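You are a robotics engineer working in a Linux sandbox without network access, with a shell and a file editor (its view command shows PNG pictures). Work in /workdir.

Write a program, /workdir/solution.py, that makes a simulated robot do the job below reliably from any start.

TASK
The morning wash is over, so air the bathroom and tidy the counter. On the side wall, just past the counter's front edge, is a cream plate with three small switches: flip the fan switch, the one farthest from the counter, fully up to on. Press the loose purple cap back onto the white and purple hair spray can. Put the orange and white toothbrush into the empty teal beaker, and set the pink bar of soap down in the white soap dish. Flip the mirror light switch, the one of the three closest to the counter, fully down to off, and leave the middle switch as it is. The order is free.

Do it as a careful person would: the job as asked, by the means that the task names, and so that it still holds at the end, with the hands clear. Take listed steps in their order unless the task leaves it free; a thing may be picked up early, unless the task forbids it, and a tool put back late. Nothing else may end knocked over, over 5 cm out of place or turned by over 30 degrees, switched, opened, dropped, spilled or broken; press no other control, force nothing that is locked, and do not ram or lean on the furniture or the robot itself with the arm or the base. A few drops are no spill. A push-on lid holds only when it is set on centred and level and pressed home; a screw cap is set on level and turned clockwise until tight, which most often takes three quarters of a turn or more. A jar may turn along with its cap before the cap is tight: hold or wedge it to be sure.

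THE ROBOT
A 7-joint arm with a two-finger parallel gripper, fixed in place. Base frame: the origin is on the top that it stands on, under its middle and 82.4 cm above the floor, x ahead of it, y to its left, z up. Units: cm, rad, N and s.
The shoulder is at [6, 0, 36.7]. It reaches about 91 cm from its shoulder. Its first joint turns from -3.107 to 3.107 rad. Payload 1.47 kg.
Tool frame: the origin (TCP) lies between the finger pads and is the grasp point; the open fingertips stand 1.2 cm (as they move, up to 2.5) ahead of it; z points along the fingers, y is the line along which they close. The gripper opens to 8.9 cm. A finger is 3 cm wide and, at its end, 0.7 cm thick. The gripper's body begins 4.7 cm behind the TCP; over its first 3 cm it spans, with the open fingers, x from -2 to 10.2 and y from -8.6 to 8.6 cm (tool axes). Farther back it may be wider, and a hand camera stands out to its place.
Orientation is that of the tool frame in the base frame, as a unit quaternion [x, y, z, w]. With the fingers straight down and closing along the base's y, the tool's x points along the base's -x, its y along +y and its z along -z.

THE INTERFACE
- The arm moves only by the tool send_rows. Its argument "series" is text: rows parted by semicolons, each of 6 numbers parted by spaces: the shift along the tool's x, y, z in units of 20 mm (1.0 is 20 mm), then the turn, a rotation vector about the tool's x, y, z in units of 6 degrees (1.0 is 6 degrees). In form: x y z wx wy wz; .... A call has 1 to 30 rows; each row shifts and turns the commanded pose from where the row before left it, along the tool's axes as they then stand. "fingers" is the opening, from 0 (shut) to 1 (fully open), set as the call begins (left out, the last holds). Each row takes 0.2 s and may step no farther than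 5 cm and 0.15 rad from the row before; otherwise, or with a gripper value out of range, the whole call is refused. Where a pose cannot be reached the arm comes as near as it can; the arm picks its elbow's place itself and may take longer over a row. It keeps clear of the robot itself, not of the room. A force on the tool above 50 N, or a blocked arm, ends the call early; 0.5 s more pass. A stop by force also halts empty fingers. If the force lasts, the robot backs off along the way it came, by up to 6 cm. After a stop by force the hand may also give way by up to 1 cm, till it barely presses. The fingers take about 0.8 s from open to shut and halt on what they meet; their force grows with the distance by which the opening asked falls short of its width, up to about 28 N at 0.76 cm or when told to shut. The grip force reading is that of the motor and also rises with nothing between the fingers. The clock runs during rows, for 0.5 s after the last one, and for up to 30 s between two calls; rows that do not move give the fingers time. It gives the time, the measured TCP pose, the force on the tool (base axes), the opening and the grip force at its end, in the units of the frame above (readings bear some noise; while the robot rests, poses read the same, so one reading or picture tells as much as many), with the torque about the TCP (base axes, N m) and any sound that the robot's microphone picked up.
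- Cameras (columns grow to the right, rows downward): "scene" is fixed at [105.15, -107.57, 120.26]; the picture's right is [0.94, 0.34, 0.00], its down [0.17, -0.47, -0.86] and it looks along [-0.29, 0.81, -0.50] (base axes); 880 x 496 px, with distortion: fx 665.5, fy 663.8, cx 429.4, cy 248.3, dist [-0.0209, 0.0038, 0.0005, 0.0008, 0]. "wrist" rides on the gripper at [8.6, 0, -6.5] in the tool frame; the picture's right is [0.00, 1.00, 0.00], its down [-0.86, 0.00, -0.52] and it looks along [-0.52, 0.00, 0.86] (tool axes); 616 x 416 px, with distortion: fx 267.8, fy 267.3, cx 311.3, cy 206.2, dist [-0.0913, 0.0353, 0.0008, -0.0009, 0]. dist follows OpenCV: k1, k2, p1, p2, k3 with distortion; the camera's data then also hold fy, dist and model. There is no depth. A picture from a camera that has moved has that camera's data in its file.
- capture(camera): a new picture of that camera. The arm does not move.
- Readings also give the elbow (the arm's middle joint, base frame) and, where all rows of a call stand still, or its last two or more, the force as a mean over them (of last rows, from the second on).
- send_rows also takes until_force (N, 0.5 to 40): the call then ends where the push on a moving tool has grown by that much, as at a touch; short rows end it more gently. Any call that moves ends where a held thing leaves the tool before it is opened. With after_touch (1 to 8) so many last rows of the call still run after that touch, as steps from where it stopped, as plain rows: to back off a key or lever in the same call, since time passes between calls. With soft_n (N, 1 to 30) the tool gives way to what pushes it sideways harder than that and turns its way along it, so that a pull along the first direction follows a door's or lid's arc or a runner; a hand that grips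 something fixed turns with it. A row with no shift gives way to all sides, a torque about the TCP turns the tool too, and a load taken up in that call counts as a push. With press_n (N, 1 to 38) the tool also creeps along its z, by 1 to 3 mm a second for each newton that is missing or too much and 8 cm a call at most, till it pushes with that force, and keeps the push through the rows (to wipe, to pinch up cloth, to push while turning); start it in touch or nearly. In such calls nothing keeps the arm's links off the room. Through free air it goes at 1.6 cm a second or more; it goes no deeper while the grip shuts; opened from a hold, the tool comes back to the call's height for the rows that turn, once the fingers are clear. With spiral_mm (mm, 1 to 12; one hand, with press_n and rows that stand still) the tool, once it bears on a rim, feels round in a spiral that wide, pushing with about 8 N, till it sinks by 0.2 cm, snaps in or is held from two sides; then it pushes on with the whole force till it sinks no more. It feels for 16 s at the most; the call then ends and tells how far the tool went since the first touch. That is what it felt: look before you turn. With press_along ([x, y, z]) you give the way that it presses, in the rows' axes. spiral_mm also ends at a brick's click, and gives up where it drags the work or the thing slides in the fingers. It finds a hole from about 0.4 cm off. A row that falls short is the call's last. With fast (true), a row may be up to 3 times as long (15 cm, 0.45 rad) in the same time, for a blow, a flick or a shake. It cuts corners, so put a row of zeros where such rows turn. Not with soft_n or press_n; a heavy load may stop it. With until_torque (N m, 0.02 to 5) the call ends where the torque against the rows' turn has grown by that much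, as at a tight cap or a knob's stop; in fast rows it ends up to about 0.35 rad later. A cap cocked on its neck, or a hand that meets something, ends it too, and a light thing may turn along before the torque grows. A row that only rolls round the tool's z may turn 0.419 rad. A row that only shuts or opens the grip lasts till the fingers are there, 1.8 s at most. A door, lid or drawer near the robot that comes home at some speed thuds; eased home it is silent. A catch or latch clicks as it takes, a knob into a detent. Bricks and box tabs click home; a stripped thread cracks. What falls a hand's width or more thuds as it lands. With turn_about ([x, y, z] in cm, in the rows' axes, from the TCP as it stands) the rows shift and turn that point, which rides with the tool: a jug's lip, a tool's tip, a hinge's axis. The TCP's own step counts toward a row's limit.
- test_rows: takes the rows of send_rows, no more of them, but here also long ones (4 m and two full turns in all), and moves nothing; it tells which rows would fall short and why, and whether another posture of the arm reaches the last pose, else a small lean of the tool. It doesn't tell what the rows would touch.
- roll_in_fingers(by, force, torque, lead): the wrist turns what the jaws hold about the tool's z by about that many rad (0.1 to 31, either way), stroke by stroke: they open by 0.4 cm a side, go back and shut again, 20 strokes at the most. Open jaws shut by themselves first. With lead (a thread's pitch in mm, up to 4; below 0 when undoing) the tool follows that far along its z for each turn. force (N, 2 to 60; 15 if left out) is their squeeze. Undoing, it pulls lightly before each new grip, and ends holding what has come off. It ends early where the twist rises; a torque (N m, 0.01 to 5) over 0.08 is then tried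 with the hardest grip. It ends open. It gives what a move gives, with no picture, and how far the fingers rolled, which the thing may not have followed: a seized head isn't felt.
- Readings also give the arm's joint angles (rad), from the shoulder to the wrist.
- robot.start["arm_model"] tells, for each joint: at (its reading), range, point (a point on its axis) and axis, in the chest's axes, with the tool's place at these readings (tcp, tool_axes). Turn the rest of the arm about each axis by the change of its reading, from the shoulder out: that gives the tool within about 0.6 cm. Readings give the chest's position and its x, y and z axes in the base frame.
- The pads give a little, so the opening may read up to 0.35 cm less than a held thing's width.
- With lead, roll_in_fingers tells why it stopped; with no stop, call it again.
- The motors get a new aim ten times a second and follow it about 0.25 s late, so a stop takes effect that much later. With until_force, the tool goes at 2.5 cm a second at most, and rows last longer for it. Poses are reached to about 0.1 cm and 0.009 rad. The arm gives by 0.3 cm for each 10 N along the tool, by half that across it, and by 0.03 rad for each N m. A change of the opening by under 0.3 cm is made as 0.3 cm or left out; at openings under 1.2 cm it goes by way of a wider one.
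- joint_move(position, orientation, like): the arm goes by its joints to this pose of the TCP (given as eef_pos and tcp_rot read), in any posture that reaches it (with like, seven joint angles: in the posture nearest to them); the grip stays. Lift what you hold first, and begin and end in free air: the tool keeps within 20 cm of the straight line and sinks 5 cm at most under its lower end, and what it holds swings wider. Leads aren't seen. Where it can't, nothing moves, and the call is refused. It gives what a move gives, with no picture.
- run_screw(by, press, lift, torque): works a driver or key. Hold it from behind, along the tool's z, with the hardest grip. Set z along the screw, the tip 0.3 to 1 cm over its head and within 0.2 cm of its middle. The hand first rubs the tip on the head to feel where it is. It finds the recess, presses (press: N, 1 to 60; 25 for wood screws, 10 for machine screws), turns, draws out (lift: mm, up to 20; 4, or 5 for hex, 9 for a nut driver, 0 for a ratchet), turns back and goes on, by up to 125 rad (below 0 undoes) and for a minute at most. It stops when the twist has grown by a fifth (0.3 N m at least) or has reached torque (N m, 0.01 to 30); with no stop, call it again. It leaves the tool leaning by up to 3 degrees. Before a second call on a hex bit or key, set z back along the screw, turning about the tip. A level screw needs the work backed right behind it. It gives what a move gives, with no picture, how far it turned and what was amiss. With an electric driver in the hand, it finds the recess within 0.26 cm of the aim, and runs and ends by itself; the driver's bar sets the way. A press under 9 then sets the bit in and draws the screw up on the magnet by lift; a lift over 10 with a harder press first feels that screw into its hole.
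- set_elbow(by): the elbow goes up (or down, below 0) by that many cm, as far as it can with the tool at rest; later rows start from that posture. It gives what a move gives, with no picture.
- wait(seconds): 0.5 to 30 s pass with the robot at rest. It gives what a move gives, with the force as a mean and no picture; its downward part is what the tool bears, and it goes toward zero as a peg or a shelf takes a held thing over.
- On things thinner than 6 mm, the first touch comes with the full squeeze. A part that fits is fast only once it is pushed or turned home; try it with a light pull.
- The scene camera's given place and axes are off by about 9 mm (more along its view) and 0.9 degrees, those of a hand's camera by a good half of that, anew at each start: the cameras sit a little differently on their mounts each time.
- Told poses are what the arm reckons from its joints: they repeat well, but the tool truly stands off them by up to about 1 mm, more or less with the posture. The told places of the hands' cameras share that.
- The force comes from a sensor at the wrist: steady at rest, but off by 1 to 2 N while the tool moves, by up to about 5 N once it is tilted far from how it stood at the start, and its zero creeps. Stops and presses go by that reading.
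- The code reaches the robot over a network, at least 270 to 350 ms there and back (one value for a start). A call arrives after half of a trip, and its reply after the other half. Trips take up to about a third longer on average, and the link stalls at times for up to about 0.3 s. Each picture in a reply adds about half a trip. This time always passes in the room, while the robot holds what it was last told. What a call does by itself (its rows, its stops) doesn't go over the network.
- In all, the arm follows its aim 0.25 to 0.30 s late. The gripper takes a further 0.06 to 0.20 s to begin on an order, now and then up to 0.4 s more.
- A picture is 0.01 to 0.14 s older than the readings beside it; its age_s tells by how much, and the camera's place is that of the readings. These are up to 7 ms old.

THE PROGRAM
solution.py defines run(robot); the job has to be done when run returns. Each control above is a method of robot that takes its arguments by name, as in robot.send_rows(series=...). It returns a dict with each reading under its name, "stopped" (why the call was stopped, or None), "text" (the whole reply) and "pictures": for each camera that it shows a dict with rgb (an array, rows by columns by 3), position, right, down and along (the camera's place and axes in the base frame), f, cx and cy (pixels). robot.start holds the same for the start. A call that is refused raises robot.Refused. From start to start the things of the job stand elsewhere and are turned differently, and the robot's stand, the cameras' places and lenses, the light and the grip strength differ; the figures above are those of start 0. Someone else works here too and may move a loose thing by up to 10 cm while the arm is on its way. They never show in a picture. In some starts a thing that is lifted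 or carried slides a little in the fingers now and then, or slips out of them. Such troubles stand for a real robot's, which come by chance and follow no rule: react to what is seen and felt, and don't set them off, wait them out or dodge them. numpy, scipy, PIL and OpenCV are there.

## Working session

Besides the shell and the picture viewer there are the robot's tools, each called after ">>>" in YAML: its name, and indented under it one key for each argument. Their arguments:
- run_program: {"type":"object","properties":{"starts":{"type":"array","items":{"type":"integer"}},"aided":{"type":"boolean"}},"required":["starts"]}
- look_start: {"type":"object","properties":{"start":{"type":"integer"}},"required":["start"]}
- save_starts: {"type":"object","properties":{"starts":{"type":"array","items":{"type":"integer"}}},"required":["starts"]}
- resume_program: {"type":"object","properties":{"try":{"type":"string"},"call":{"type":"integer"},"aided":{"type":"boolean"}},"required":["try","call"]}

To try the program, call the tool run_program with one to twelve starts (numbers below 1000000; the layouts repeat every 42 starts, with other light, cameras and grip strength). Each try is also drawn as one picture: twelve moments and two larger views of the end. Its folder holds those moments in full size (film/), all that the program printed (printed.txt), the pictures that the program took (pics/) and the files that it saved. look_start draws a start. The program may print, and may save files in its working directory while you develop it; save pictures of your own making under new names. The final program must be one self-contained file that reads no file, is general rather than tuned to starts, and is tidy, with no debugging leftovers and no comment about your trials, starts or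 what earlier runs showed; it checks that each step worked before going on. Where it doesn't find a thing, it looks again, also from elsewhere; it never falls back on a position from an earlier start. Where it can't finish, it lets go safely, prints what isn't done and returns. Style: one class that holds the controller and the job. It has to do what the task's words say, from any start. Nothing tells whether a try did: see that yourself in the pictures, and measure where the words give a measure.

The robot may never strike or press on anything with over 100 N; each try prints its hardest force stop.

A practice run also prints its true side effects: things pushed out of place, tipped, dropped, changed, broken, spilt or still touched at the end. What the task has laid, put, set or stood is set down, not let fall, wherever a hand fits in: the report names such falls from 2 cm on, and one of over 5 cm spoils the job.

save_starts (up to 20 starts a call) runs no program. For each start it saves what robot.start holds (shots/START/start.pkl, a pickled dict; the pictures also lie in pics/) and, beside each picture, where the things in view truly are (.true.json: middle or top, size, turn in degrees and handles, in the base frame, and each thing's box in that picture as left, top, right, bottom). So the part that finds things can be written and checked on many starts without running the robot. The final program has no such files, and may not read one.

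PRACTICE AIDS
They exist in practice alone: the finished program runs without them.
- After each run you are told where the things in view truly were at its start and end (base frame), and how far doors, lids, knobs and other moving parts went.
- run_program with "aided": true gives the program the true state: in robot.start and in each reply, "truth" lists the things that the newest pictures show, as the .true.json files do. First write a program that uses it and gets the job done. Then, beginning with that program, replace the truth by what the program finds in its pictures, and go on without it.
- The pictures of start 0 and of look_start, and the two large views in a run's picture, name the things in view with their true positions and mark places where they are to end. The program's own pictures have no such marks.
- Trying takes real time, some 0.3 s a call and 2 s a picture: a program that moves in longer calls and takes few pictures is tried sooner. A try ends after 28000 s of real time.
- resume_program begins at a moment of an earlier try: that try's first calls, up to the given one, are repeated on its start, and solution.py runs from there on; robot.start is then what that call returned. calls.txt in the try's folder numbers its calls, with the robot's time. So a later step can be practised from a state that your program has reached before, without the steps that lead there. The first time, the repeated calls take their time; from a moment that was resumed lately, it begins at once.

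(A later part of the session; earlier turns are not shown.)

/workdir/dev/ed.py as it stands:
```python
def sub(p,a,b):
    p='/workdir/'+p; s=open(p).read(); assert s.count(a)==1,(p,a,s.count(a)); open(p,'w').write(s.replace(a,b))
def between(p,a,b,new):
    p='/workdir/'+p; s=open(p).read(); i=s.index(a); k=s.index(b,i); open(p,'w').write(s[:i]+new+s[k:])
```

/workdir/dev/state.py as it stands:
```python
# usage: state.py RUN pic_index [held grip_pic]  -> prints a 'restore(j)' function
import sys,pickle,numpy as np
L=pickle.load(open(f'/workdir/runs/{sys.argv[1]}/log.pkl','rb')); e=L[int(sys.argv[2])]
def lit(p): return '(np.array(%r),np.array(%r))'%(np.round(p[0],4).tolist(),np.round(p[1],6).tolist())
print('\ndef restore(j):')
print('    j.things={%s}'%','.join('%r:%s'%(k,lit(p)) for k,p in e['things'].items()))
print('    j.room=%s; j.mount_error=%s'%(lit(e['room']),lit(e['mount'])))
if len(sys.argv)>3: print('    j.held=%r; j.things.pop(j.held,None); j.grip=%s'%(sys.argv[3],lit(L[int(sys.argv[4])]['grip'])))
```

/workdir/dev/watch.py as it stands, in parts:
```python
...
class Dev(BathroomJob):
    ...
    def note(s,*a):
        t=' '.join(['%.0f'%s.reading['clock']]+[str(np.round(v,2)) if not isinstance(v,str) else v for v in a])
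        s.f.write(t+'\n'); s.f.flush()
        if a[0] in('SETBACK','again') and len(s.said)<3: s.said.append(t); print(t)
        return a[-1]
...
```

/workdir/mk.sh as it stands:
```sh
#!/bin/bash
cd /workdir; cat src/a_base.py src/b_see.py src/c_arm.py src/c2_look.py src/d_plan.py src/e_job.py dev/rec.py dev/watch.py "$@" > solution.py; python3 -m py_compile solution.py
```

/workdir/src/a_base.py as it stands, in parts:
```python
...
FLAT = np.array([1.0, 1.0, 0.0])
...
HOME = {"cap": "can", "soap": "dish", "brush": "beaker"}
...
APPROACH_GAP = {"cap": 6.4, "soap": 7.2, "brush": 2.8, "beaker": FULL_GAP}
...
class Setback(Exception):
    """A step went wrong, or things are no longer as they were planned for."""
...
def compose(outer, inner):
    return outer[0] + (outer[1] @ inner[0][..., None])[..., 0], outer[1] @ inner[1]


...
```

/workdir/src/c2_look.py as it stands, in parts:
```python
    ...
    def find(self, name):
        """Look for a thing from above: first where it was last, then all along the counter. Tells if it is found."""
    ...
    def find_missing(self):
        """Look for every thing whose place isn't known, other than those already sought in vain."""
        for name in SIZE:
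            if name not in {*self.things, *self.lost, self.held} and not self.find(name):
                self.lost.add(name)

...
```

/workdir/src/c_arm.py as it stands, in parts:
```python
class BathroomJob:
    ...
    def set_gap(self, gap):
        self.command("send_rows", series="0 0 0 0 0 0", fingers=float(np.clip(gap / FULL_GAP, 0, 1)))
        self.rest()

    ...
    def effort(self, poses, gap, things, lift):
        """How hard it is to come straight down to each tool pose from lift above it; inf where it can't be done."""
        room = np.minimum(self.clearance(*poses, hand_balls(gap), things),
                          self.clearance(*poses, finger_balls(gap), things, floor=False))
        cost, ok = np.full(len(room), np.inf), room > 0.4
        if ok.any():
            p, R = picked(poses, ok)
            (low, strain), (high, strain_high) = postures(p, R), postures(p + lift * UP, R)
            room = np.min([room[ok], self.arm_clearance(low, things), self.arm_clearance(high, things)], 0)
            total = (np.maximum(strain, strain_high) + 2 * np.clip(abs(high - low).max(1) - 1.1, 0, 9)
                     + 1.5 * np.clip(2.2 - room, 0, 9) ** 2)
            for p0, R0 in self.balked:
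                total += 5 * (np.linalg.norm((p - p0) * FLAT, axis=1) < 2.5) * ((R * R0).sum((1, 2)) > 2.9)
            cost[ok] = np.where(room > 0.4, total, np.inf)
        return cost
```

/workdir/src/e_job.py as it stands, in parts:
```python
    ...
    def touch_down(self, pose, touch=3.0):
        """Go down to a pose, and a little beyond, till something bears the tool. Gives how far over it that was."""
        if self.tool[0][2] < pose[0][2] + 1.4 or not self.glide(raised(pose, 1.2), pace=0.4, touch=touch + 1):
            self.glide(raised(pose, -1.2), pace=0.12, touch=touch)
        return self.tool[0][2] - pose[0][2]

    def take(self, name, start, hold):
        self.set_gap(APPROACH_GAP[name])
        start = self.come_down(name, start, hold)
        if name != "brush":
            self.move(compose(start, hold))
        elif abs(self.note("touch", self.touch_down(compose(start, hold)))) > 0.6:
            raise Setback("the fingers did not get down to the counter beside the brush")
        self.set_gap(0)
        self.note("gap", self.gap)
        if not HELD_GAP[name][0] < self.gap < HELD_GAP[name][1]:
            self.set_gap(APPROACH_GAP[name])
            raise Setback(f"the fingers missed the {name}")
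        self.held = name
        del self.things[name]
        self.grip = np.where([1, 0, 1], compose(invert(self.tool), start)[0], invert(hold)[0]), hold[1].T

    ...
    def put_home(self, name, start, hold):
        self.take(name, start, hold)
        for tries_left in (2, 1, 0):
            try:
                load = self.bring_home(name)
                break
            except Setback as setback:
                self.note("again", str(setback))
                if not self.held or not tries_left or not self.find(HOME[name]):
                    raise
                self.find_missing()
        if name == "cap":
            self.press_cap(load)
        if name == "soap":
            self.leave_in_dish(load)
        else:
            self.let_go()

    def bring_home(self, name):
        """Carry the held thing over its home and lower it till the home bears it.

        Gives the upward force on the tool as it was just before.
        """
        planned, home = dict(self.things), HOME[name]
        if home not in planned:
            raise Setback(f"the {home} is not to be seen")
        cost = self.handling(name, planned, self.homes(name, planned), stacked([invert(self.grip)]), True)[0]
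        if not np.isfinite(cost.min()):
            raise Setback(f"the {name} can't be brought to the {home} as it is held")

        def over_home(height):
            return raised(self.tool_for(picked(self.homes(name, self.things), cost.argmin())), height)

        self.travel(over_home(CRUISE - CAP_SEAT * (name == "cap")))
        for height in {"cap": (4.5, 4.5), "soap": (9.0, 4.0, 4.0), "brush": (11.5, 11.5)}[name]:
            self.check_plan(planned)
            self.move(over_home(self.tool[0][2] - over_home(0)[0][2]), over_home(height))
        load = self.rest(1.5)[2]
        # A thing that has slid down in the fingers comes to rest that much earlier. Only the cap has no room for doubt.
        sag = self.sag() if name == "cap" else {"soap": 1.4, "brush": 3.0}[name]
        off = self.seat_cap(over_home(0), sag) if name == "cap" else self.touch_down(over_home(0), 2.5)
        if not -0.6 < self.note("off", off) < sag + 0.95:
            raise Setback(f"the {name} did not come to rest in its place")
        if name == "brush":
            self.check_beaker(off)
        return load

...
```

View /workdir/view/a.png

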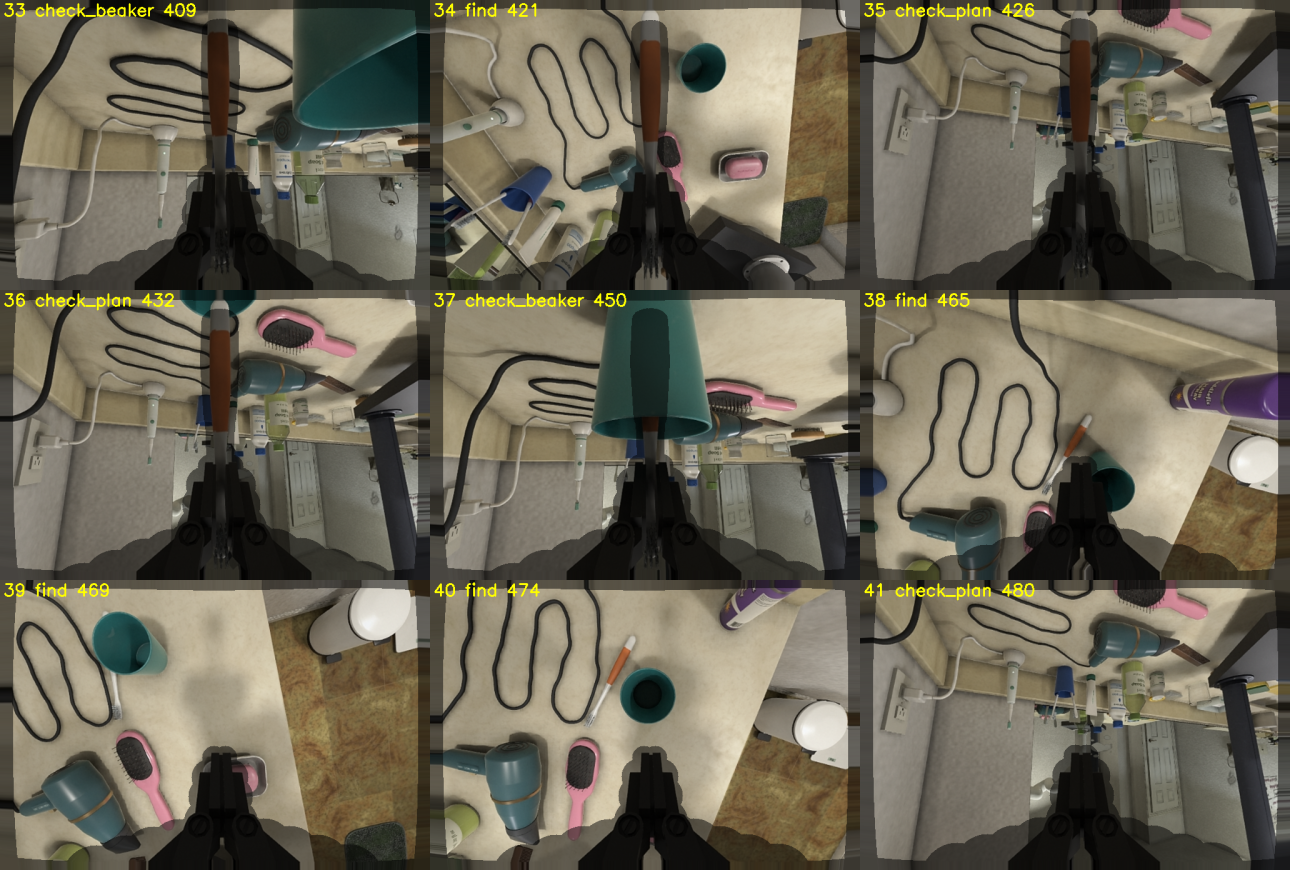

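```bash
cd /workdir; python3 - <<'E'
import sys; sys.path.insert(0,'dev')
from ed import *
sub('src/e_job.py','''                if not self.held or not tries_left or not self.find(HOME[name]):
                    raise
                self.find_missing()
''','''                if self.held and tries_left and self.find(HOME[name]):
                    self.find_missing()
                if not self.held or not tries_left or HOME[name] not in self.things:
                    raise
''')
sub('src/e_job.py','''        if home not in planned:
            raise Setback(f"the {home} is not to be seen")
        cost =''','''        cost =''')
sub('src/e_job.py','''        elif abs(self.note("touch", self.touch_down(compose(start, hold)))) > 0.6:
''','''        elif abs(self.note("touch", self.touch_down(compose(start, hold)))) > 0.6:
            self.balked.append(self.tool)
''')
sub('src/e_job.py','''            self.set_gap(APPROACH_GAP[name])
            raise Setback(f"the fingers missed''','''            self.balked.append(self.tool)
            self.set_gap(APPROACH_GAP[name])
            raise Setback(f"the fingers missed''')
sub('src/c_arm.py',"total += 5 * (np.linalg.norm((p - p0) * FLAT, axis=1) < 2.5) * ((R * R0).sum((1, 2)) > 2.9)","total += (np.linalg.norm((p - p0) * FLAT, axis=1) < 2.5) * np.where((R * R0).sum((1, 2)) > 2.9, 6, 3)")
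E
grep -n "nudged" src/* dev/state.py dev/watch.py; ./mk.sh; python3 -c "print([s%42 for s in (1021,1030,2030,2034,2038,2067,2088,2092,2018,2044,2071,2008)])"
```

```text
[13, 22, 14, 18, 22, 9, 30, 34, 2, 28, 13, 34]
```

>>> run_program:
  starts: [1021,1030,2030,2034,2038,2067,2088,2092,2018,2044,2071,2008]
  aided: true

```text
start 1021: the program ran to its end; ended at 467 s after 264 calls; force stops 0; side effects: none; picture: runs/050_start1021/film.png
truly, at the start (base frame, cm): fan switch middle [88.4, 36.7, 32.0], turned to -26.0 degrees (shut -26.0, open 26.0); hair spray can middle [59.5, 49.9, 7.7], turned -98.0 degrees; toothbrush middle [44.5, 32.9, 0.8], turned 8.0 degrees; tooth beaker middle [41.0, 52.2, 5.0], turned -30.0 degrees; bar of soap middle [24.3, 18.6, 1.5], turned -165.0 degrees; soap dish middle [29.0, 34.6, 1.2], turned 45.0 degrees; mirror light switch middle [81.9, 43.2, 33.2], turned to 26.0 degrees (shut -26.0, open 26.0)
truly, at the end (base frame, cm): fan switch middle [88.4, 36.7, 33.2], turned to 26.0 degrees (shut -26.0, open 26.0); hair spray can middle [59.7, 49.9, 7.7], turned -98.0 degrees; toothbrush middle [41.8, 53.8, 9.0], turned 62.0 degrees; tooth beaker middle [41.0, 52.2, 5.0], turned -30.0 degrees; bar of soap middle [29.2, 34.4, 2.4], turned -135.0 degrees; soap dish middle [29.0, 34.6, 1.2], turned 45.0 degrees; mirror light switch middle [81.9, 43.2, 32.0], turned to -25.9 degrees (shut -26.0, open 26.0); lid middle [59.7, 49.9, 14.4], turned 57.0 degrees; hairbrush middle [20.4, 41.1, 2.0], turned 49.0 degrees; hair dryer plug middle [47.3, 75.6, 19.6], turned -45.0 degrees; hair dryer cord middle [27.9, 68.3, 1.8]; hair dryer middle [7.8, 52.5, 2.6], turned -9.0 degrees; dryer nozzle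 middle [6.9, 40.4, 2.8], turned -9.0 degrees; top right drawer middle [41.0, 52.2, -15.2], slid to 0.0 (shut 0.0, open 42.0); hair dryer switch middle [6.5, 55.5, 2.3], slid to -0.0 (shut 0.0, open 3.0); toothbrush charger plug middle [33.2, 89.8, 19.6], turned -45.0 degrees
truly, parts that move: fan switch turns from -26 (shut) to 26 (open) degrees: -26 at the start, -26 to 26 on the way, 26 at the end; mirror light switch turns from -26 (shut) to 26 (open) degrees: 26 at the start, -25.9 to 26 on the way, -25.9 at the end; ceiling light switch turns from -26 (shut) to 26 (open) degrees: 26 at the start, 26 to 26 on the way, 26 at the end; hair dryer switch slides from 0 (shut) to 30 (open) mm: -0 at the start, -0 to -0 on the way, -0 at the end; top right drawer slides from 0 (shut) to 420 (open) mm: 0 at the start, 0 to 0 on the way, 0 at the end; right cupboard door turns from 0 (shut) to 105 (open) degrees: 0 at the start, 0 to 0 on the way, 0 at the end; middle right drawer slides from 0 (shut) to 420 (open) mm: 0 at the start, 0 to 0 on the way, 0 at the end
406 again the beaker is no longer where it was
The job is done.

start 1030: the program ran to its end; ended at 580 s after 324 calls; force stops 0; side effects: none; picture: runs/050_start1030/film.png
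truly, at the start (base frame, cm): fan switch middle [92.0, 40.2, 32.0], turned to -26.0 degrees (shut -26.0, open 26.0); hair spray can middle [61.1, 55.6, 7.7], turned 72.0 degrees; toothbrush middle [52.0, 33.3, 0.8], turned 30.0 degrees; tooth beaker middle [45.1, 47.6, 5.0], turned 109.0 degrees; bar of soap middle [36.2, 38.2, 1.5], turned -52.0 degrees; soap dish middle [13.6, 25.2, 1.2], turned -36.0 degrees; mirror light switch middle [85.5, 46.7, 33.2], turned to 26.0 degrees (shut -26.0, open 26.0)
truly, at the end (base frame, cm): fan switch middle [92.0, 40.2, 33.2], turned to 26.0 degrees (shut -26.0, open 26.0); hair spray can middle [61.2, 55.5, 7.7], turned 72.0 degrees; toothbrush middle [46.6, 48.6, 9.0], turned 35.0 degrees; tooth beaker middle [45.0, 47.6, 5.0], turned 109.0 degrees; bar of soap middle [14.1, 29.2, 2.4], turned 142.0 degrees; soap dish middle [14.2, 29.1, 1.2], turned -38.0 degrees; mirror light switch middle [85.5, 46.7, 32.0], turned to -25.9 degrees (shut -26.0, open 26.0); lid middle [61.2, 55.5, 14.4], turned 35.0 degrees; hairbrush middle [24.0, 44.6, 2.0], turned 49.0 degrees; hair dryer middle [11.3, 56.0, 2.6], turned -9.0 degrees; hair dryer plug middle [50.9, 79.2, 19.6], turned -45.0 degrees; hair dryer cord middle [31.5, 71.8, 1.8]; dryer nozzle middle [10.4, 44.0, 2.8], turned -9.0 degrees; top right drawer middle [44.6, 55.8, -15.2], slid to 0.0 (shut 0.0, open 42.0); hair dryer switch middle [10.1, 59.0, 2.3], slid to -0.0 (shut 0.0, open 3.0)
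truly, parts that move: fan switch turns from -26 (shut) to 26 (open) degrees: -26 at the start, -26 to 26 on the way, 26 at the end; mirror light switch turns from -26 (shut) to 26 (open) degrees: 26 at the start, -25.9 to 26 on the way, -25.9 at the end; ceiling light switch turns from -26 (shut) to 26 (open) degrees: 26 at the start, 26 to 26 on the way, 26 at the end; shampoo bottle flip lid turns from 0 (shut) to 150 (open) degrees: -0 at the start, -0 to -0 on the way, -0 at the end; hair dryer switch slides from 0 (shut) to 30 (open) mm: -0 at the start, -0 to -0 on the way, -0 at the end; top right drawer slides from 0 (shut) to 420 (open) mm: 0 at the start, 0 to 0 on the way, 0 at the end; middle right drawer slides from 0 (shut) to 420 (open) mm: 0 at the start, 0 to 0 on the way, 0 at the end
249 again the soap slipped out of the fingers
249 SETBACK the soap slipped out of the fingers
476 again the brush slipped out of the fingers
The job is done.

start 2030: the program ran to its end; ended at 519 s after 282 calls; force stops 0; side effects: none; picture: runs/050_start2030/film.png
truly, at the start (base frame, cm): fan switch middle [91.9, 40.2, 32.0], turned to -26.0 degrees (shut -26.0, open 26.0); hair spray can middle [44.0, 36.3, 7.7], turned -69.0 degrees; toothbrush middle [62.3, 50.7, 0.8], turned -145.0 degrees; tooth beaker middle [46.9, 52.3, 5.0], turned -64.0 degrees; bar of soap middle [14.1, 23.1, 1.5], turned 24.0 degrees; soap dish middle [32.5, 38.2, 1.2], turned 45.0 degrees; mirror light switch middle [85.4, 46.7, 33.2], turned to 26.0 degrees (shut -26.0, open 26.0); refill cap middle [-2.5, 52.0, 18.9], turned 39.0 degrees
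truly, at the end (base frame, cm): fan switch middle [91.9, 40.2, 33.2], turned to 26.0 degrees (shut -26.0, open 26.0); hair spray can middle [44.1, 36.4, 7.7], turned -69.0 degrees; toothbrush middle [46.3, 54.0, 9.0], turned 114.0 degrees; tooth beaker middle [46.9, 52.2, 5.0], turned -64.0 degrees; bar of soap middle [32.7, 38.2, 2.4], turned -135.0 degrees; soap dish middle [32.5, 38.2, 1.2], turned 45.0 degrees; mirror light switch middle [85.4, 46.7, 32.0], turned to -26.0 degrees (shut -26.0, open 26.0); lid middle [44.1, 36.4, 14.4], turned 65.0 degrees; hairbrush middle [24.0, 44.6, 2.0], turned 49.0 degrees; hair dryer plug middle [50.9, 79.2, 19.6], turned -45.0 degrees; hair dryer cord middle [31.5, 71.8, 1.8]; hair dryer middle [11.3, 56.0, 2.6], turned -9.0 degrees; dryer nozzle middle [10.4, 44.0, 2.8], turned -9.0 degrees; top right drawer middle [44.6, 55.8, -15.2], slid to 0.0 (shut 0.0, open 42.0); hair dryer switch middle [10.0, 59.0, 2.3], slid to -0.0 (shut 0.0, open 3.0)
truly, parts that move: fan switch turns from -26 (shut) to 26 (open) degrees: -26 at the start, -26 to 26 on the way, 26 at the end; mirror light switch turns from -26 (shut) to 26 (open) degrees: 26 at the start, -26 to 26 on the way, -26 at the end; ceiling light switch turns from -26 (shut) to 26 (open) degrees: 26 at the start, 26 to 26 on the way, 26 at the end; shampoo bottle flip lid turns from 0 (shut) to 150 (open) degrees: -0 at the start, -0 to -0 on the way, -0 at the end; top right drawer slides from 0 (shut) to 420 (open) mm: 0 at the start, 0 to 0 on the way, 0 at the end; hair dryer switch slides from 0 (shut) to 30 (open) mm: -0 at the start, -0 to -0 on the way, -0 at the end; middle right drawer slides from 0 (shut) to 420 (open) mm: 0 at the start, 0 to 0 on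 the way, 0 at the end
181 SETBACK the soap is no longer where it was
The job is done.

start 2034: the program ran to its end; ended at 538 s after 285 calls; force stops 0; side effects: none; picture: runs/050_start2034/film.png
truly, at the start (base frame, cm): fan switch middle [93.4, -36.6, 32.0], turned to -26.0 degrees (shut -26.0, open 26.0); hair spray can middle [64.7, -2.9, 7.7], turned -70.0 degrees; toothbrush middle [65.0, -8.0, 0.8], turned 0.0 degrees; tooth beaker middle [53.3, 2.7, 5.0], turned -93.0 degrees; bar of soap middle [28.2, -11.3, 1.5], turned -118.0 degrees; soap dish middle [27.0, 10.6, 1.2], turned 151.0 degrees; mirror light switch middle [93.4, -27.4, 33.2], turned to 26.0 degrees (shut -26.0, open 26.0)
truly, at the end (base frame, cm): fan switch middle [93.4, -36.6, 33.2], turned to 25.6 degrees (shut -26.0, open 26.0); hair spray can middle [64.8, -3.0, 7.7], turned -70.0 degrees; toothbrush middle [51.7, 1.8, 9.0], turned -144.0 degrees; tooth beaker middle [53.3, 2.7, 5.0], turned -93.0 degrees; bar of soap middle [26.9, 10.5, 2.4], turned 151.0 degrees; soap dish middle [27.0, 10.6, 1.2], turned 151.0 degrees; mirror light switch middle [93.4, -27.4, 32.0], turned to -25.9 degrees (shut -26.0, open 26.0); lid middle [64.8, -3.0, 14.4], turned -10.0 degrees; hairbrush middle [48.5, 14.6, 2.0], turned 4.0 degrees; dryer nozzle middle [38.5, 23.7, 2.8], turned -54.0 degrees; hair dryer middle [47.6, 31.6, 2.6], turned -54.0 degrees; refill cap middle [35.0, 38.5, 18.9], turned -6.0 degrees; hair dryer switch middle [48.8, 34.6, 2.3], slid to -0.0 (shut 0.0, open 3.0); soap refill bottle middle [35.0, 38.5, 9.8], turned -6.0 degrees; comb middle [22.0, 25.5, 0.2], turned -7.0 degrees; hair dryer cord middle [73.0, 28.5, 1.8]
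truly, parts that move: fan switch turns from -26 (shut) to 26 (open) degrees: -26 at the start, -26 to 26 on the way, 25.6 at the end; mirror light switch turns from -26 (shut) to 26 (open) degrees: 26 at the start, -25.9 to 26 on the way, -25.9 at the end; hair dryer switch slides from 0 (shut) to 30 (open) mm: -0 at the start, -0 to -0 on the way, -0 at the end; ceiling light switch turns from -26 (shut) to 26 (open) degrees: 26 at the start, 26 to 26 on the way, 26 at the end; top right drawer slides from 0 (shut) to 420 (open) mm: 0 at the start, 0 to 0 on the way, 0 at the end; right cupboard door turns from 0 (shut) to 105 (open) degrees: 0 at the start, 0 to 0 on the way, 0 at the end; shampoo bottle flip lid turns from 0 (shut) to 150 (open) degrees: -0 at the start, -0 to -0 on the way, -0 at the end; middle right drawer slides from 0 (shut) to 420 (open) mm: 0 at the start, 0 to 0 on the way, 0 at the end
The job is done.

start 2038: the program ran to its end; ended at 525 s after 284 calls; force stops 0; side effects: none; picture: runs/050_start2038/film.png
truly, at the start (base frame, cm): fan switch middle [92.0, 40.2, 32.0], turned to -26.0 degrees (shut -26.0, open 26.0); hair spray can middle [61.1, 55.6, 7.7], turned 72.0 degrees; toothbrush middle [52.0, 33.3, 0.8], turned 30.0 degrees; tooth beaker middle [45.1, 47.6, 5.0], turned 109.0 degrees; bar of soap middle [36.2, 38.2, 1.5], turned -52.0 degrees; soap dish middle [13.6, 25.2, 1.2], turned -36.0 degrees; mirror light switch middle [85.5, 46.7, 33.2], turned to 26.0 degrees (shut -26.0, open 26.0); refill cap middle [-2.5, 52.0, 18.9], turned 39.0 degrees
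truly, at the end (base frame, cm): fan switch middle [92.0, 40.2, 33.2], turned to 25.8 degrees (shut -26.0, open 26.0); hair spray can middle [61.2, 55.5, 7.7], turned 72.0 degrees; toothbrush middle [45.1, 49.4, 9.0], turned 98.0 degrees; tooth beaker middle [45.1, 47.6, 5.0], turned 109.0 degrees; bar of soap middle [13.7, 29.0, 2.4], turned 145.0 degrees; soap dish middle [13.9, 28.8, 1.2], turned -34.0 degrees; mirror light switch middle [85.5, 46.7, 32.0], turned to -26.0 degrees (shut -26.0, open 26.0); lid middle [61.2, 55.5, 14.4], turned 34.0 degrees; hairbrush middle [24.0, 44.6, 2.0], turned 49.0 degrees; hair dryer middle [11.3, 56.0, 2.6], turned -9.0 degrees; hair dryer plug middle [50.9, 79.2, 19.6], turned -45.0 degrees; hair dryer cord middle [31.5, 71.8, 1.8]; dryer nozzle middle [10.4, 44.0, 2.8], turned -9.0 degrees; top right drawer middle [44.6, 55.8, -15.2], slid to 0.0 (shut 0.0, open 42.0); hair dryer switch middle [10.1, 59.0, 2.3], slid to -0.0 (shut 0.0, open 3.0)
truly, parts that move: fan switch turns from -26 (shut) to 26 (open) degrees: -26 at the start, -26 to 26 on the way, 25.8 at the end; mirror light switch turns from -26 (shut) to 26 (open) degrees: 26 at the start, -26 to 26 on the way, -26 at the end; ceiling light switch turns from -26 (shut) to 26 (open) degrees: 26 at the start, 26 to 26 on the way, 26 at the end; shampoo bottle flip lid turns from 0 (shut) to 150 (open) degrees: -0 at the start, -0 to -0 on the way, -0 at the end; hair dryer switch slides from 0 (shut) to 30 (open) mm: -0 at the start, -0 to -0 on the way, -0 at the end; top right drawer slides from 0 (shut) to 420 (open) mm: 0 at the start, 0 to 0 on the way, 0 at the end; middle right drawer slides from 0 (shut) to 420 (open) mm: 0 at the start, 0 to 0 on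 the way, 0 at the end
420 SETBACK the brush is no longer where it was
The job is done.

start 2067: the program ran to its end; ended at 536 s after 278 calls; force stops 0; side effects: none; picture: runs/050_start2067/film.png
truly, at the start (base frame, cm): fan switch middle [88.4, -36.6, 32.0], turned to -26.0 degrees (shut -26.0, open 26.0); hair spray can middle [82.5, -12.9, 7.7], turned -174.0 degrees; toothbrush middle [68.3, -7.5, 0.8], turned -174.0 degrees; tooth beaker middle [61.6, -0.3, 5.0], turned 174.0 degrees; bar of soap middle [23.7, 2.1, 1.5], turned -84.0 degrees; soap dish middle [49.5, 3.7, 1.2], turned -179.0 degrees; mirror light switch middle [88.4, -27.4, 33.2], turned to 26.0 degrees (shut -26.0, open 26.0); refill cap middle [30.0, 38.5, 18.9], turned -6.0 degrees
truly, at the end (base frame, cm): fan switch middle [88.4, -36.6, 33.2], turned to 26.0 degrees (shut -26.0, open 26.0); hair spray can middle [82.2, -13.0, 7.7], turned -174.0 degrees; toothbrush middle [63.5, -0.6, 9.0], turned 1.0 degrees; tooth beaker middle [61.6, -0.3, 5.0], turned 174.0 degrees; bar of soap middle [49.8, 3.7, 2.4], turned -180.0 degrees; soap dish middle [49.5, 3.7, 1.2], turned -179.0 degrees; mirror light switch middle [88.4, -27.4, 32.0], turned to -26.0 degrees (shut -26.0, open 26.0); hairbrush middle [43.5, 14.6, 2.0], turned 4.0 degrees; lid middle [82.2, -13.0, 14.4], turned -51.0 degrees; hair dryer middle [42.6, 31.6, 2.6], turned -54.0 degrees; hair dryer plug middle [87.0, 20.0, 19.6], turned -90.0 degrees; hair dryer cord middle [68.0, 28.5, 1.8]; dryer nozzle middle [33.5, 23.7, 2.8], turned -54.0 degrees; top right drawer middle [65.9, 7.9, -15.2], slid to 0.0 (shut 0.0, open 42.0); hair dryer switch middle [43.8, 34.6, 2.3], slid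 to -0.0 (shut 0.0, open 3.0)
truly, parts that move: fan switch turns from -26 (shut) to 26 (open) degrees: -26 at the start, -26 to 26 on the way, 26 at the end; mirror light switch turns from -26 (shut) to 26 (open) degrees: 26 at the start, -26 to 26 on the way, -26 at the end; hair dryer switch slides from 0 (shut) to 30 (open) mm: -0 at the start, -0 to -0 on the way, -0 at the end; ceiling light switch turns from -26 (shut) to 26 (open) degrees: 26 at the start, 26 to 26 on the way, 26 at the end; top right drawer slides from 0 (shut) to 420 (open) mm: 0 at the start, 0 to 0 on the way, 0 at the end; right cupboard door turns from 0 (shut) to 105 (open) degrees: 0 at the start, 0 to 0 on the way, 0 at the end; middle right drawer slides from 0 (shut) to 420 (open) mm: 0 at the start, 0 to 0 on the way, 0 at the end
The job is done.

start 2088: the program ran to its end; ended at 424 s after 236 calls; force stops 0; side effects: none; picture: runs/050_start2088/film.png
truly, at the start (base frame, cm): fan switch middle [83.4, -36.6, 32.0], turned to -26.0 degrees (shut -26.0, open 26.0); hair spray can middle [80.3, -0.8, 7.7], turned 38.0 degrees; toothbrush middle [61.2, -5.0, 0.8], turned 131.0 degrees; tooth beaker middle [59.9, 10.4, 5.0], turned 172.0 degrees; bar of soap middle [31.7, -7.7, 1.5], turned -125.0 degrees; soap dish middle [40.0, 4.0, 1.2], turned 0.0 degrees; mirror light switch middle [83.4, -27.4, 33.2], turned to 26.0 degrees (shut -26.0, open 26.0)
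truly, at the end (base frame, cm): fan switch middle [83.4, -36.6, 33.2], turned to 26.0 degrees (shut -26.0, open 26.0); hair spray can middle [80.0, -0.7, 7.7], turned 37.0 degrees; toothbrush middle [59.0, 12.0, 9.0], turned 123.0 degrees; tooth beaker middle [59.9, 10.4, 5.0], turned 172.0 degrees; bar of soap middle [40.2, 3.9, 2.4], turned -180.0 degrees; soap dish middle [40.0, 4.0, 1.2], turned 0.0 degrees; mirror light switch middle [83.4, -27.4, 32.0], turned to -26.0 degrees (shut -26.0, open 26.0); hair dryer cord middle [63.0, 28.5, 1.8]; hair dryer plug middle [82.0, 20.0, 19.6], turned -90.0 degrees; hairbrush middle [38.5, 14.6, 2.0], turned 4.0 degrees; hair dryer middle [37.6, 31.6, 2.6], turned -54.0 degrees; lid middle [80.0, -0.7, 14.4], turned -94.0 degrees; toothbrush charger plug middle [82.0, 40.0, 19.6], turned -90.0 degrees; dryer nozzle middle [28.5, 23.7, 2.8], turned -54.0 degrees; toothbrush charger cord middle [75.2, 42.8, 7.4]; electric toothbrush middle [64.0, 49.0, 9.5], turned 0.0 degrees
truly, parts that move: fan switch turns from -26 (shut) to 26 (open) degrees: -26 at the start, -26 to 26 on the way, 26 at the end; mirror light switch turns from -26 (shut) to 26 (open) degrees: 26 at the start, -26 to 26 on the way, -26 at the end; hair dryer switch slides from 0 (shut) to 30 (open) mm: -0 at the start, -0 to -0 on the way, -0 at the end; ceiling light switch turns from -26 (shut) to 26 (open) degrees: 26 at the start, 26 to 26 on the way, 26 at the end; top right drawer slides from 0 (shut) to 420 (open) mm: 0 at the start, 0 to 0 on the way, 0 at the end; right cupboard door turns from 0 (shut) to 105 (open) degrees: 0 at the start, 0 to 0 on the way, 0 at the end; middle right drawer slides from 0 (shut) to 420 (open) mm: 0 at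 the start, 0 to 0 on the way, 0 at the end; toothbrush button slides from 0 (shut) to 2 (open) mm: -0 at the start, -0 to -0 on the way, -0 at the end
The job is done.

start 2092: the program ran to its end; ended at 568 s after 303 calls; force stops 0; side effects: none; picture: runs/050_start2092/film.png
truly, at the start (base frame, cm): fan switch middle [92.0, 40.2, 32.0], turned to -26.0 degrees (shut -26.0, open 26.0); hair spray can middle [66.3, 55.2, 7.7], turned 134.0 degrees; toothbrush middle [42.8, 33.9, 0.8], turned 33.0 degrees; tooth beaker middle [46.0, 52.4, 5.0], turned -124.0 degrees; bar of soap middle [23.2, 17.2, 1.5], turned -104.0 degrees; soap dish middle [32.5, 38.2, 1.2], turned 45.0 degrees; mirror light switch middle [85.5, 46.7, 33.2], turned to 26.0 degrees (shut -26.0, open 26.0)
truly, at the end (base frame, cm): fan switch middle [92.0, 40.2, 33.2], turned to 26.0 degrees (shut -26.0, open 26.0); hair spray can middle [66.4, 55.1, 7.7], turned 134.0 degrees; toothbrush middle [47.1, 53.9, 9.0], turned 59.0 degrees; tooth beaker middle [46.0, 52.4, 5.0], turned -124.0 degrees; bar of soap middle [32.8, 38.2, 2.4], turned -135.0 degrees; soap dish middle [32.5, 38.2, 1.2], turned 45.0 degrees; mirror light switch middle [85.5, 46.7, 32.0], turned to -26.0 degrees (shut -26.0, open 26.0); lid middle [66.4, 55.1, 14.4], turned 44.0 degrees; hairbrush middle [24.0, 44.6, 2.0], turned 49.0 degrees; hair dryer plug middle [50.9, 79.2, 19.6], turned -45.0 degrees; hair dryer cord middle [31.5, 71.8, 1.8]; hair dryer middle [11.3, 56.0, 2.6], turned -9.0 degrees; top right drawer middle [44.6, 55.8, -15.2], slid to 0.0 (shut 0.0, open 42.0); dryer nozzle middle [10.4, 44.0, 2.8], turned -9.0 degrees; hair dryer switch middle [10.1, 59.0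, 2.3], slid to -0.0 (shut 0.0, open 3.0)
truly, parts that move: fan switch turns from -26 (shut) to 26 (open) degrees: -26 at the start, -26 to 26 on the way, 26 at the end; mirror light switch turns from -26 (shut) to 26 (open) degrees: 26 at the start, -26 to 26 on the way, -26 at the end; hair dryer switch slides from 0 (shut) to 30 (open) mm: -0 at the start, -0 to -0 on the way, -0 at the end; ceiling light switch turns from -26 (shut) to 26 (open) degrees: 26 at the start, 26 to 26 on the way, 26 at the end; right cupboard door turns from 0 (shut) to 105 (open) degrees: 0 at the start, 0 to 0 on the way, 0 at the end; top right drawer slides from 0 (shut) to 420 (open) mm: 0 at the start, 0 to 0 on the way, 0 at the end; middle right drawer slides from 0 (shut) to 420 (open) mm: 0 at the start, 0 to 0 on the way, 0 at the end
The job is done.

start 2018: the program ran to its end; ended at 462 s after 245 calls; force stops 0; side effects: none; picture: runs/050_start2018/film.png
truly, at the start (base frame, cm): fan switch middle [93.4, -36.6, 32.0], turned to -26.0 degrees (shut -26.0, open 26.0); hair spray can middle [86.1, -4.0, 7.7], turned 35.0 degrees; toothbrush middle [72.1, -10.9, 0.8], turned 26.0 degrees; tooth beaker middle [56.5, -9.8, 5.0], turned -147.0 degrees; bar of soap middle [29.2, -0.1, 1.5], turned -131.0 degrees; soap dish middle [45.0, -3.6, 1.2], turned 87.0 degrees; mirror light switch middle [93.4, -27.4, 33.2], turned to 26.0 degrees (shut -26.0, open 26.0)
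truly, at the end (base frame, cm): fan switch middle [93.4, -36.6, 33.2], turned to 26.0 degrees (shut -26.0, open 26.0); hair spray can middle [86.1, -4.2, 7.7], turned 34.0 degrees; toothbrush middle [56.0, -8.0, 9.0], turned 101.0 degrees; tooth beaker middle [56.5, -9.8, 5.0], turned -147.0 degrees; bar of soap middle [45.3, -3.4, 2.4], turned -92.0 degrees; soap dish middle [45.0, -3.6, 1.2], turned 87.0 degrees; mirror light switch middle [93.4, -27.4, 32.0], turned to -26.0 degrees (shut -26.0, open 26.0); hairbrush middle [48.5, 14.6, 2.0], turned 4.0 degrees; lid middle [86.1, -4.2, 14.4], turned -20.0 degrees; dryer nozzle middle [38.5, 23.7, 2.8], turned -54.0 degrees; hair dryer middle [47.6, 31.6, 2.6], turned -54.0 degrees
truly, parts that move: fan switch turns from -26 (shut) to 26 (open) degrees: -26 at the start, -26 to 26 on the way, 26 at the end; mirror light switch turns from -26 (shut) to 26 (open) degrees: 26 at the start, -26 to 26 on the way, -26 at the end; hair dryer switch slides from 0 (shut) to 30 (open) mm: -0 at the start, -0 to -0 on the way, -0 at the end; ceiling light switch turns from -26 (shut) to 26 (open) degrees: 26 at the start, 26 to 26 on the way, 26 at the end; top right drawer slides from 0 (shut) to 420 (open) mm: 0 at the start, 0 to 0 on the way, 0 at the end; shampoo bottle flip lid turns from 0 (shut) to 150 (open) degrees: -0 at the start, -0 to -0 on the way, -0 at the end; right cupboard door turns from 0 (shut) to 105 (open) degrees: 0 at the start, 0 to 0 on the way, 0 at the end; middle right drawer slides from 0 (shut) to 420 (open) mm: 0 at the start, 0 to 0 on the way, 0 at the end
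262 SETBACK the brush is no longer where it was
The job is done.

start 2044: the program ran to its end; ended at 426 s after 243 calls; force stops 0; side effects: none; picture: runs/050_start2044/film.png
truly, at the start (base frame, cm): fan switch middle [88.4, 29.6, 32.0], turned to -26.0 degrees (shut -26.0, open 26.0); hair spray can middle [64.1, 37.3, 7.7], turned 131.0 degrees; toothbrush middle [51.2, 36.8, 0.8], turned 119.0 degrees; tooth beaker middle [39.0, 35.2, 5.0], turned -72.0 degrees; bar of soap middle [28.8, 10.2, 1.5], turned -166.0 degrees; soap dish middle [29.0, 27.6, 1.2], turned 45.0 degrees; mirror light switch middle [81.9, 36.1, 33.2], turned to 26.0 degrees (shut -26.0, open 26.0)
truly, at the end (base frame, cm): fan switch middle [88.4, 29.6, 33.2], turned to 26.0 degrees (shut -26.0, open 26.0); hair spray can middle [64.1, 37.2, 7.7], turned 132.0 degrees; toothbrush middle [37.9, 33.7, 9.0], turned -119.0 degrees; tooth beaker middle [39.0, 35.2, 5.0], turned -72.0 degrees; bar of soap middle [29.1, 27.7, 2.4], turned 46.0 degrees; soap dish middle [29.0, 27.6, 1.2], turned 45.0 degrees; mirror light switch middle [81.9, 36.1, 32.0], turned to -25.9 degrees (shut -26.0, open 26.0); hairbrush middle [20.4, 34.0, 2.0], turned 49.0 degrees; lid middle [64.1, 37.2, 14.4], turned 26.0 degrees; hair dryer middle [7.8, 45.4, 2.6], turned -9.0 degrees; dryer nozzle middle [6.9, 33.4, 2.8], turned -9.0 degrees; hair dryer cord middle [27.9, 61.2, 1.8]; hair dryer plug middle [47.3, 68.6, 19.6], turned -45.0 degrees; top right drawer middle [41.0, 45.2, -15.2], slid to 0.0 (shut 0.0, open 42.0); hair dryer switch middle [6.5, 48.4, 2.3], slid to -0.0 (shut 0.0, open 3.0)
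truly, parts that move: fan switch turns from -26 (shut) to 26 (open) degrees: -26 at the start, -26 to 26 on the way, 26 at the end; mirror light switch turns from -26 (shut) to 26 (open) degrees: 26 at the start, -25.9 to 26 on the way, -25.9 at the end; hair dryer switch slides from 0 (shut) to 30 (open) mm: -0 at the start, -0 to -0 on the way, -0 at the end; ceiling light switch turns from -26 (shut) to 26 (open) degrees: 26 at the start, 26 to 26 on the way, 26 at the end; top right drawer slides from 0 (shut) to 420 (open) mm: 0 at the start, 0 to 0 on the way, 0 at the end; right cupboard door turns from 0 (shut) to 105 (open) degrees: 0 at the start, 0 to 0 on the way, 0 at the end; middle right drawer slides from 0 (shut) to 420 (open) mm: 0 at the start, 0 to 0 on the way, 0 at the end
The job is done.

start 2071: the program ran to its end; ended at 444 s after 251 calls; force stops 0; side effects: none; picture: runs/050_start2071/film.png
truly, at the start (base frame, cm): fan switch middle [88.4, 36.6, 32.0], turned to -26.0 degrees (shut -26.0, open 26.0); hair spray can middle [59.5, 49.9, 7.7], turned -98.0 degrees; toothbrush middle [44.6, 32.9, 0.8], turned 8.0 degrees; tooth beaker middle [41.0, 52.2, 5.0], turned -31.0 degrees; bar of soap middle [24.3, 18.6, 1.5], turned -165.0 degrees; soap dish middle [29.0, 34.6, 1.2], turned 45.0 degrees; mirror light switch middle [81.9, 43.1, 33.2], turned to 26.0 degrees (shut -26.0, open 26.0)
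truly, at the end (base frame, cm): fan switch middle [88.4, 36.6, 33.2], turned to 26.0 degrees (shut -26.0, open 26.0); hair spray can middle [59.6, 49.9, 7.7], turned -98.0 degrees; toothbrush middle [41.8, 53.8, 9.0], turned 64.0 degrees; tooth beaker middle [41.0, 52.1, 5.0], turned -31.0 degrees; bar of soap middle [29.2, 34.6, 2.4], turned -134.0 degrees; soap dish middle [29.0, 34.6, 1.2], turned 45.0 degrees; mirror light switch middle [81.9, 43.1, 32.0], turned to -26.0 degrees (shut -26.0, open 26.0); lid middle [59.6, 49.9, 14.4], turned 55.0 degrees; hairbrush middle [20.4, 41.1, 2.0], turned 49.0 degrees; hair dryer plug middle [47.4, 75.6, 19.6], turned -45.0 degrees; hair dryer cord middle [28.0, 68.3, 1.8]; hair dryer middle [7.8, 52.5, 2.6], turned -9.0 degrees; dryer nozzle middle [6.9, 40.4, 2.8], turned -9.0 degrees; top right drawer middle [41.0, 52.2, -15.2], slid to 0.0 (shut 0.0, open 42.0); hair dryer switch middle [6.5, 55.5, 2.3], slid to -0.0 (shut 0.0, open 3.0); toothbrush charger plug middle [33.2, 89.8, 19.6], turned -45.0 degrees
truly, parts that move: fan switch turns from -26 (shut) to 26 (open) degrees: -26 at the start, -26 to 26 on the way, 26 at the end; mirror light switch turns from -26 (shut) to 26 (open) degrees: 26 at the start, -26 to 26 on the way, -26 at the end; ceiling light switch turns from -26 (shut) to 26 (open) degrees: 26 at the start, 26 to 26 on the way, 26 at the end; hair dryer switch slides from 0 (shut) to 30 (open) mm: -0 at the start, -0 to -0 on the way, -0 at the end; top right drawer slides from 0 (shut) to 420 (open) mm: 0 at the start, 0 to 0 on the way, 0 at the end; right cupboard door turns from 0 (shut) to 105 (open) degrees: 0 at the start, 0 to 0 on the way, 0 at the end; middle right drawer slides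 from 0 (shut) to 420 (open) mm: 0 at the start, 0 to 0 on the way, 0 at the end
258 SETBACK the beaker is no longer where it was
The job is done.

start 2008: the program ran to its end; ended at 702 s after 398 calls; force stops 0; side effects: none; picture: runs/050_start2008/film.png
truly, at the start (base frame, cm): fan switch middle [92.0, 40.2, 32.0], turned to -26.0 degrees (shut -26.0, open 26.0); hair spray can middle [66.3, 55.2, 7.7], turned 134.0 degrees; toothbrush middle [42.8, 33.9, 0.8], turned 33.0 degrees; tooth beaker middle [46.0, 52.4, 5.0], turned -124.0 degrees; bar of soap middle [23.2, 17.2, 1.5], turned -104.0 degrees; soap dish middle [32.5, 38.2, 1.2], turned 45.0 degrees; mirror light switch middle [85.5, 46.7, 33.2], turned to 26.0 degrees (shut -26.0, open 26.0)
truly, at the end (base frame, cm): fan switch middle [92.0, 40.2, 33.2], turned to 26.0 degrees (shut -26.0, open 26.0); hair spray can middle [66.0, 54.9, 7.7], turned 134.0 degrees; toothbrush middle [44.6, 50.2, 8.5], turned -123.0 degrees; tooth beaker middle [46.0, 52.4, 5.0], turned -124.0 degrees; bar of soap middle [32.7, 38.2, 2.5], turned -136.0 degrees; soap dish middle [32.5, 38.2, 1.2], turned 45.0 degrees; mirror light switch middle [85.5, 46.7, 32.0], turned to -26.0 degrees (shut -26.0, open 26.0); lid middle [66.0, 54.9, 14.4], turned 52.0 degrees; hairbrush middle [24.0, 44.6, 2.0], turned 49.0 degrees; hair dryer plug middle [50.9, 79.2, 19.6], turned -45.0 degrees; hair dryer middle [11.3, 56.0, 2.6], turned -9.0 degrees; hair dryer cord middle [31.5, 71.8, 1.8]; dryer nozzle middle [10.4, 44.0, 2.8], turned -9.0 degrees; top right drawer middle [44.6, 55.8, -15.2], slid to 0.0 (shut 0.0, open 42.0); hair dryer switch middle [10.1, 59.0, 2.3], slid to -0.0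 (shut 0.0, open 3.0)
truly, parts that move: fan switch turns from -26 (shut) to 26 (open) degrees: -26 at the start, -26 to 26 on the way, 26 at the end; mirror light switch turns from -26 (shut) to 26 (open) degrees: 26 at the start, -26 to 26 on the way, -26 at the end; hair dryer switch slides from 0 (shut) to 30 (open) mm: -0 at the start, -0 to -0 on the way, -0 at the end; ceiling light switch turns from -26 (shut) to 26 (open) degrees: 26 at the start, 26 to 26 on the way, 26 at the end; toothbrush button slides from 0 (shut) to 2 (open) mm: -0 at the start, -0 to -0 on the way, -0 at the end; right cupboard door turns from 0 (shut) to 105 (open) degrees: 0 at the start, 0 to 0 on the way, 0 at the end; top right drawer slides from 0 (shut) to 420 (open) mm: 0 at the start, 0 to 0 on the way, 0 at the end; middle right drawer slides from 0 (shut) to 420 (open) mm: 0 at the start, 0 to 0 on the way, 0 at the end
193 again the soap slipped out of the fingers
193 SETBACK the soap slipped out of the fingers
529 again the brush slipped out of the fingers
The job is done.
```

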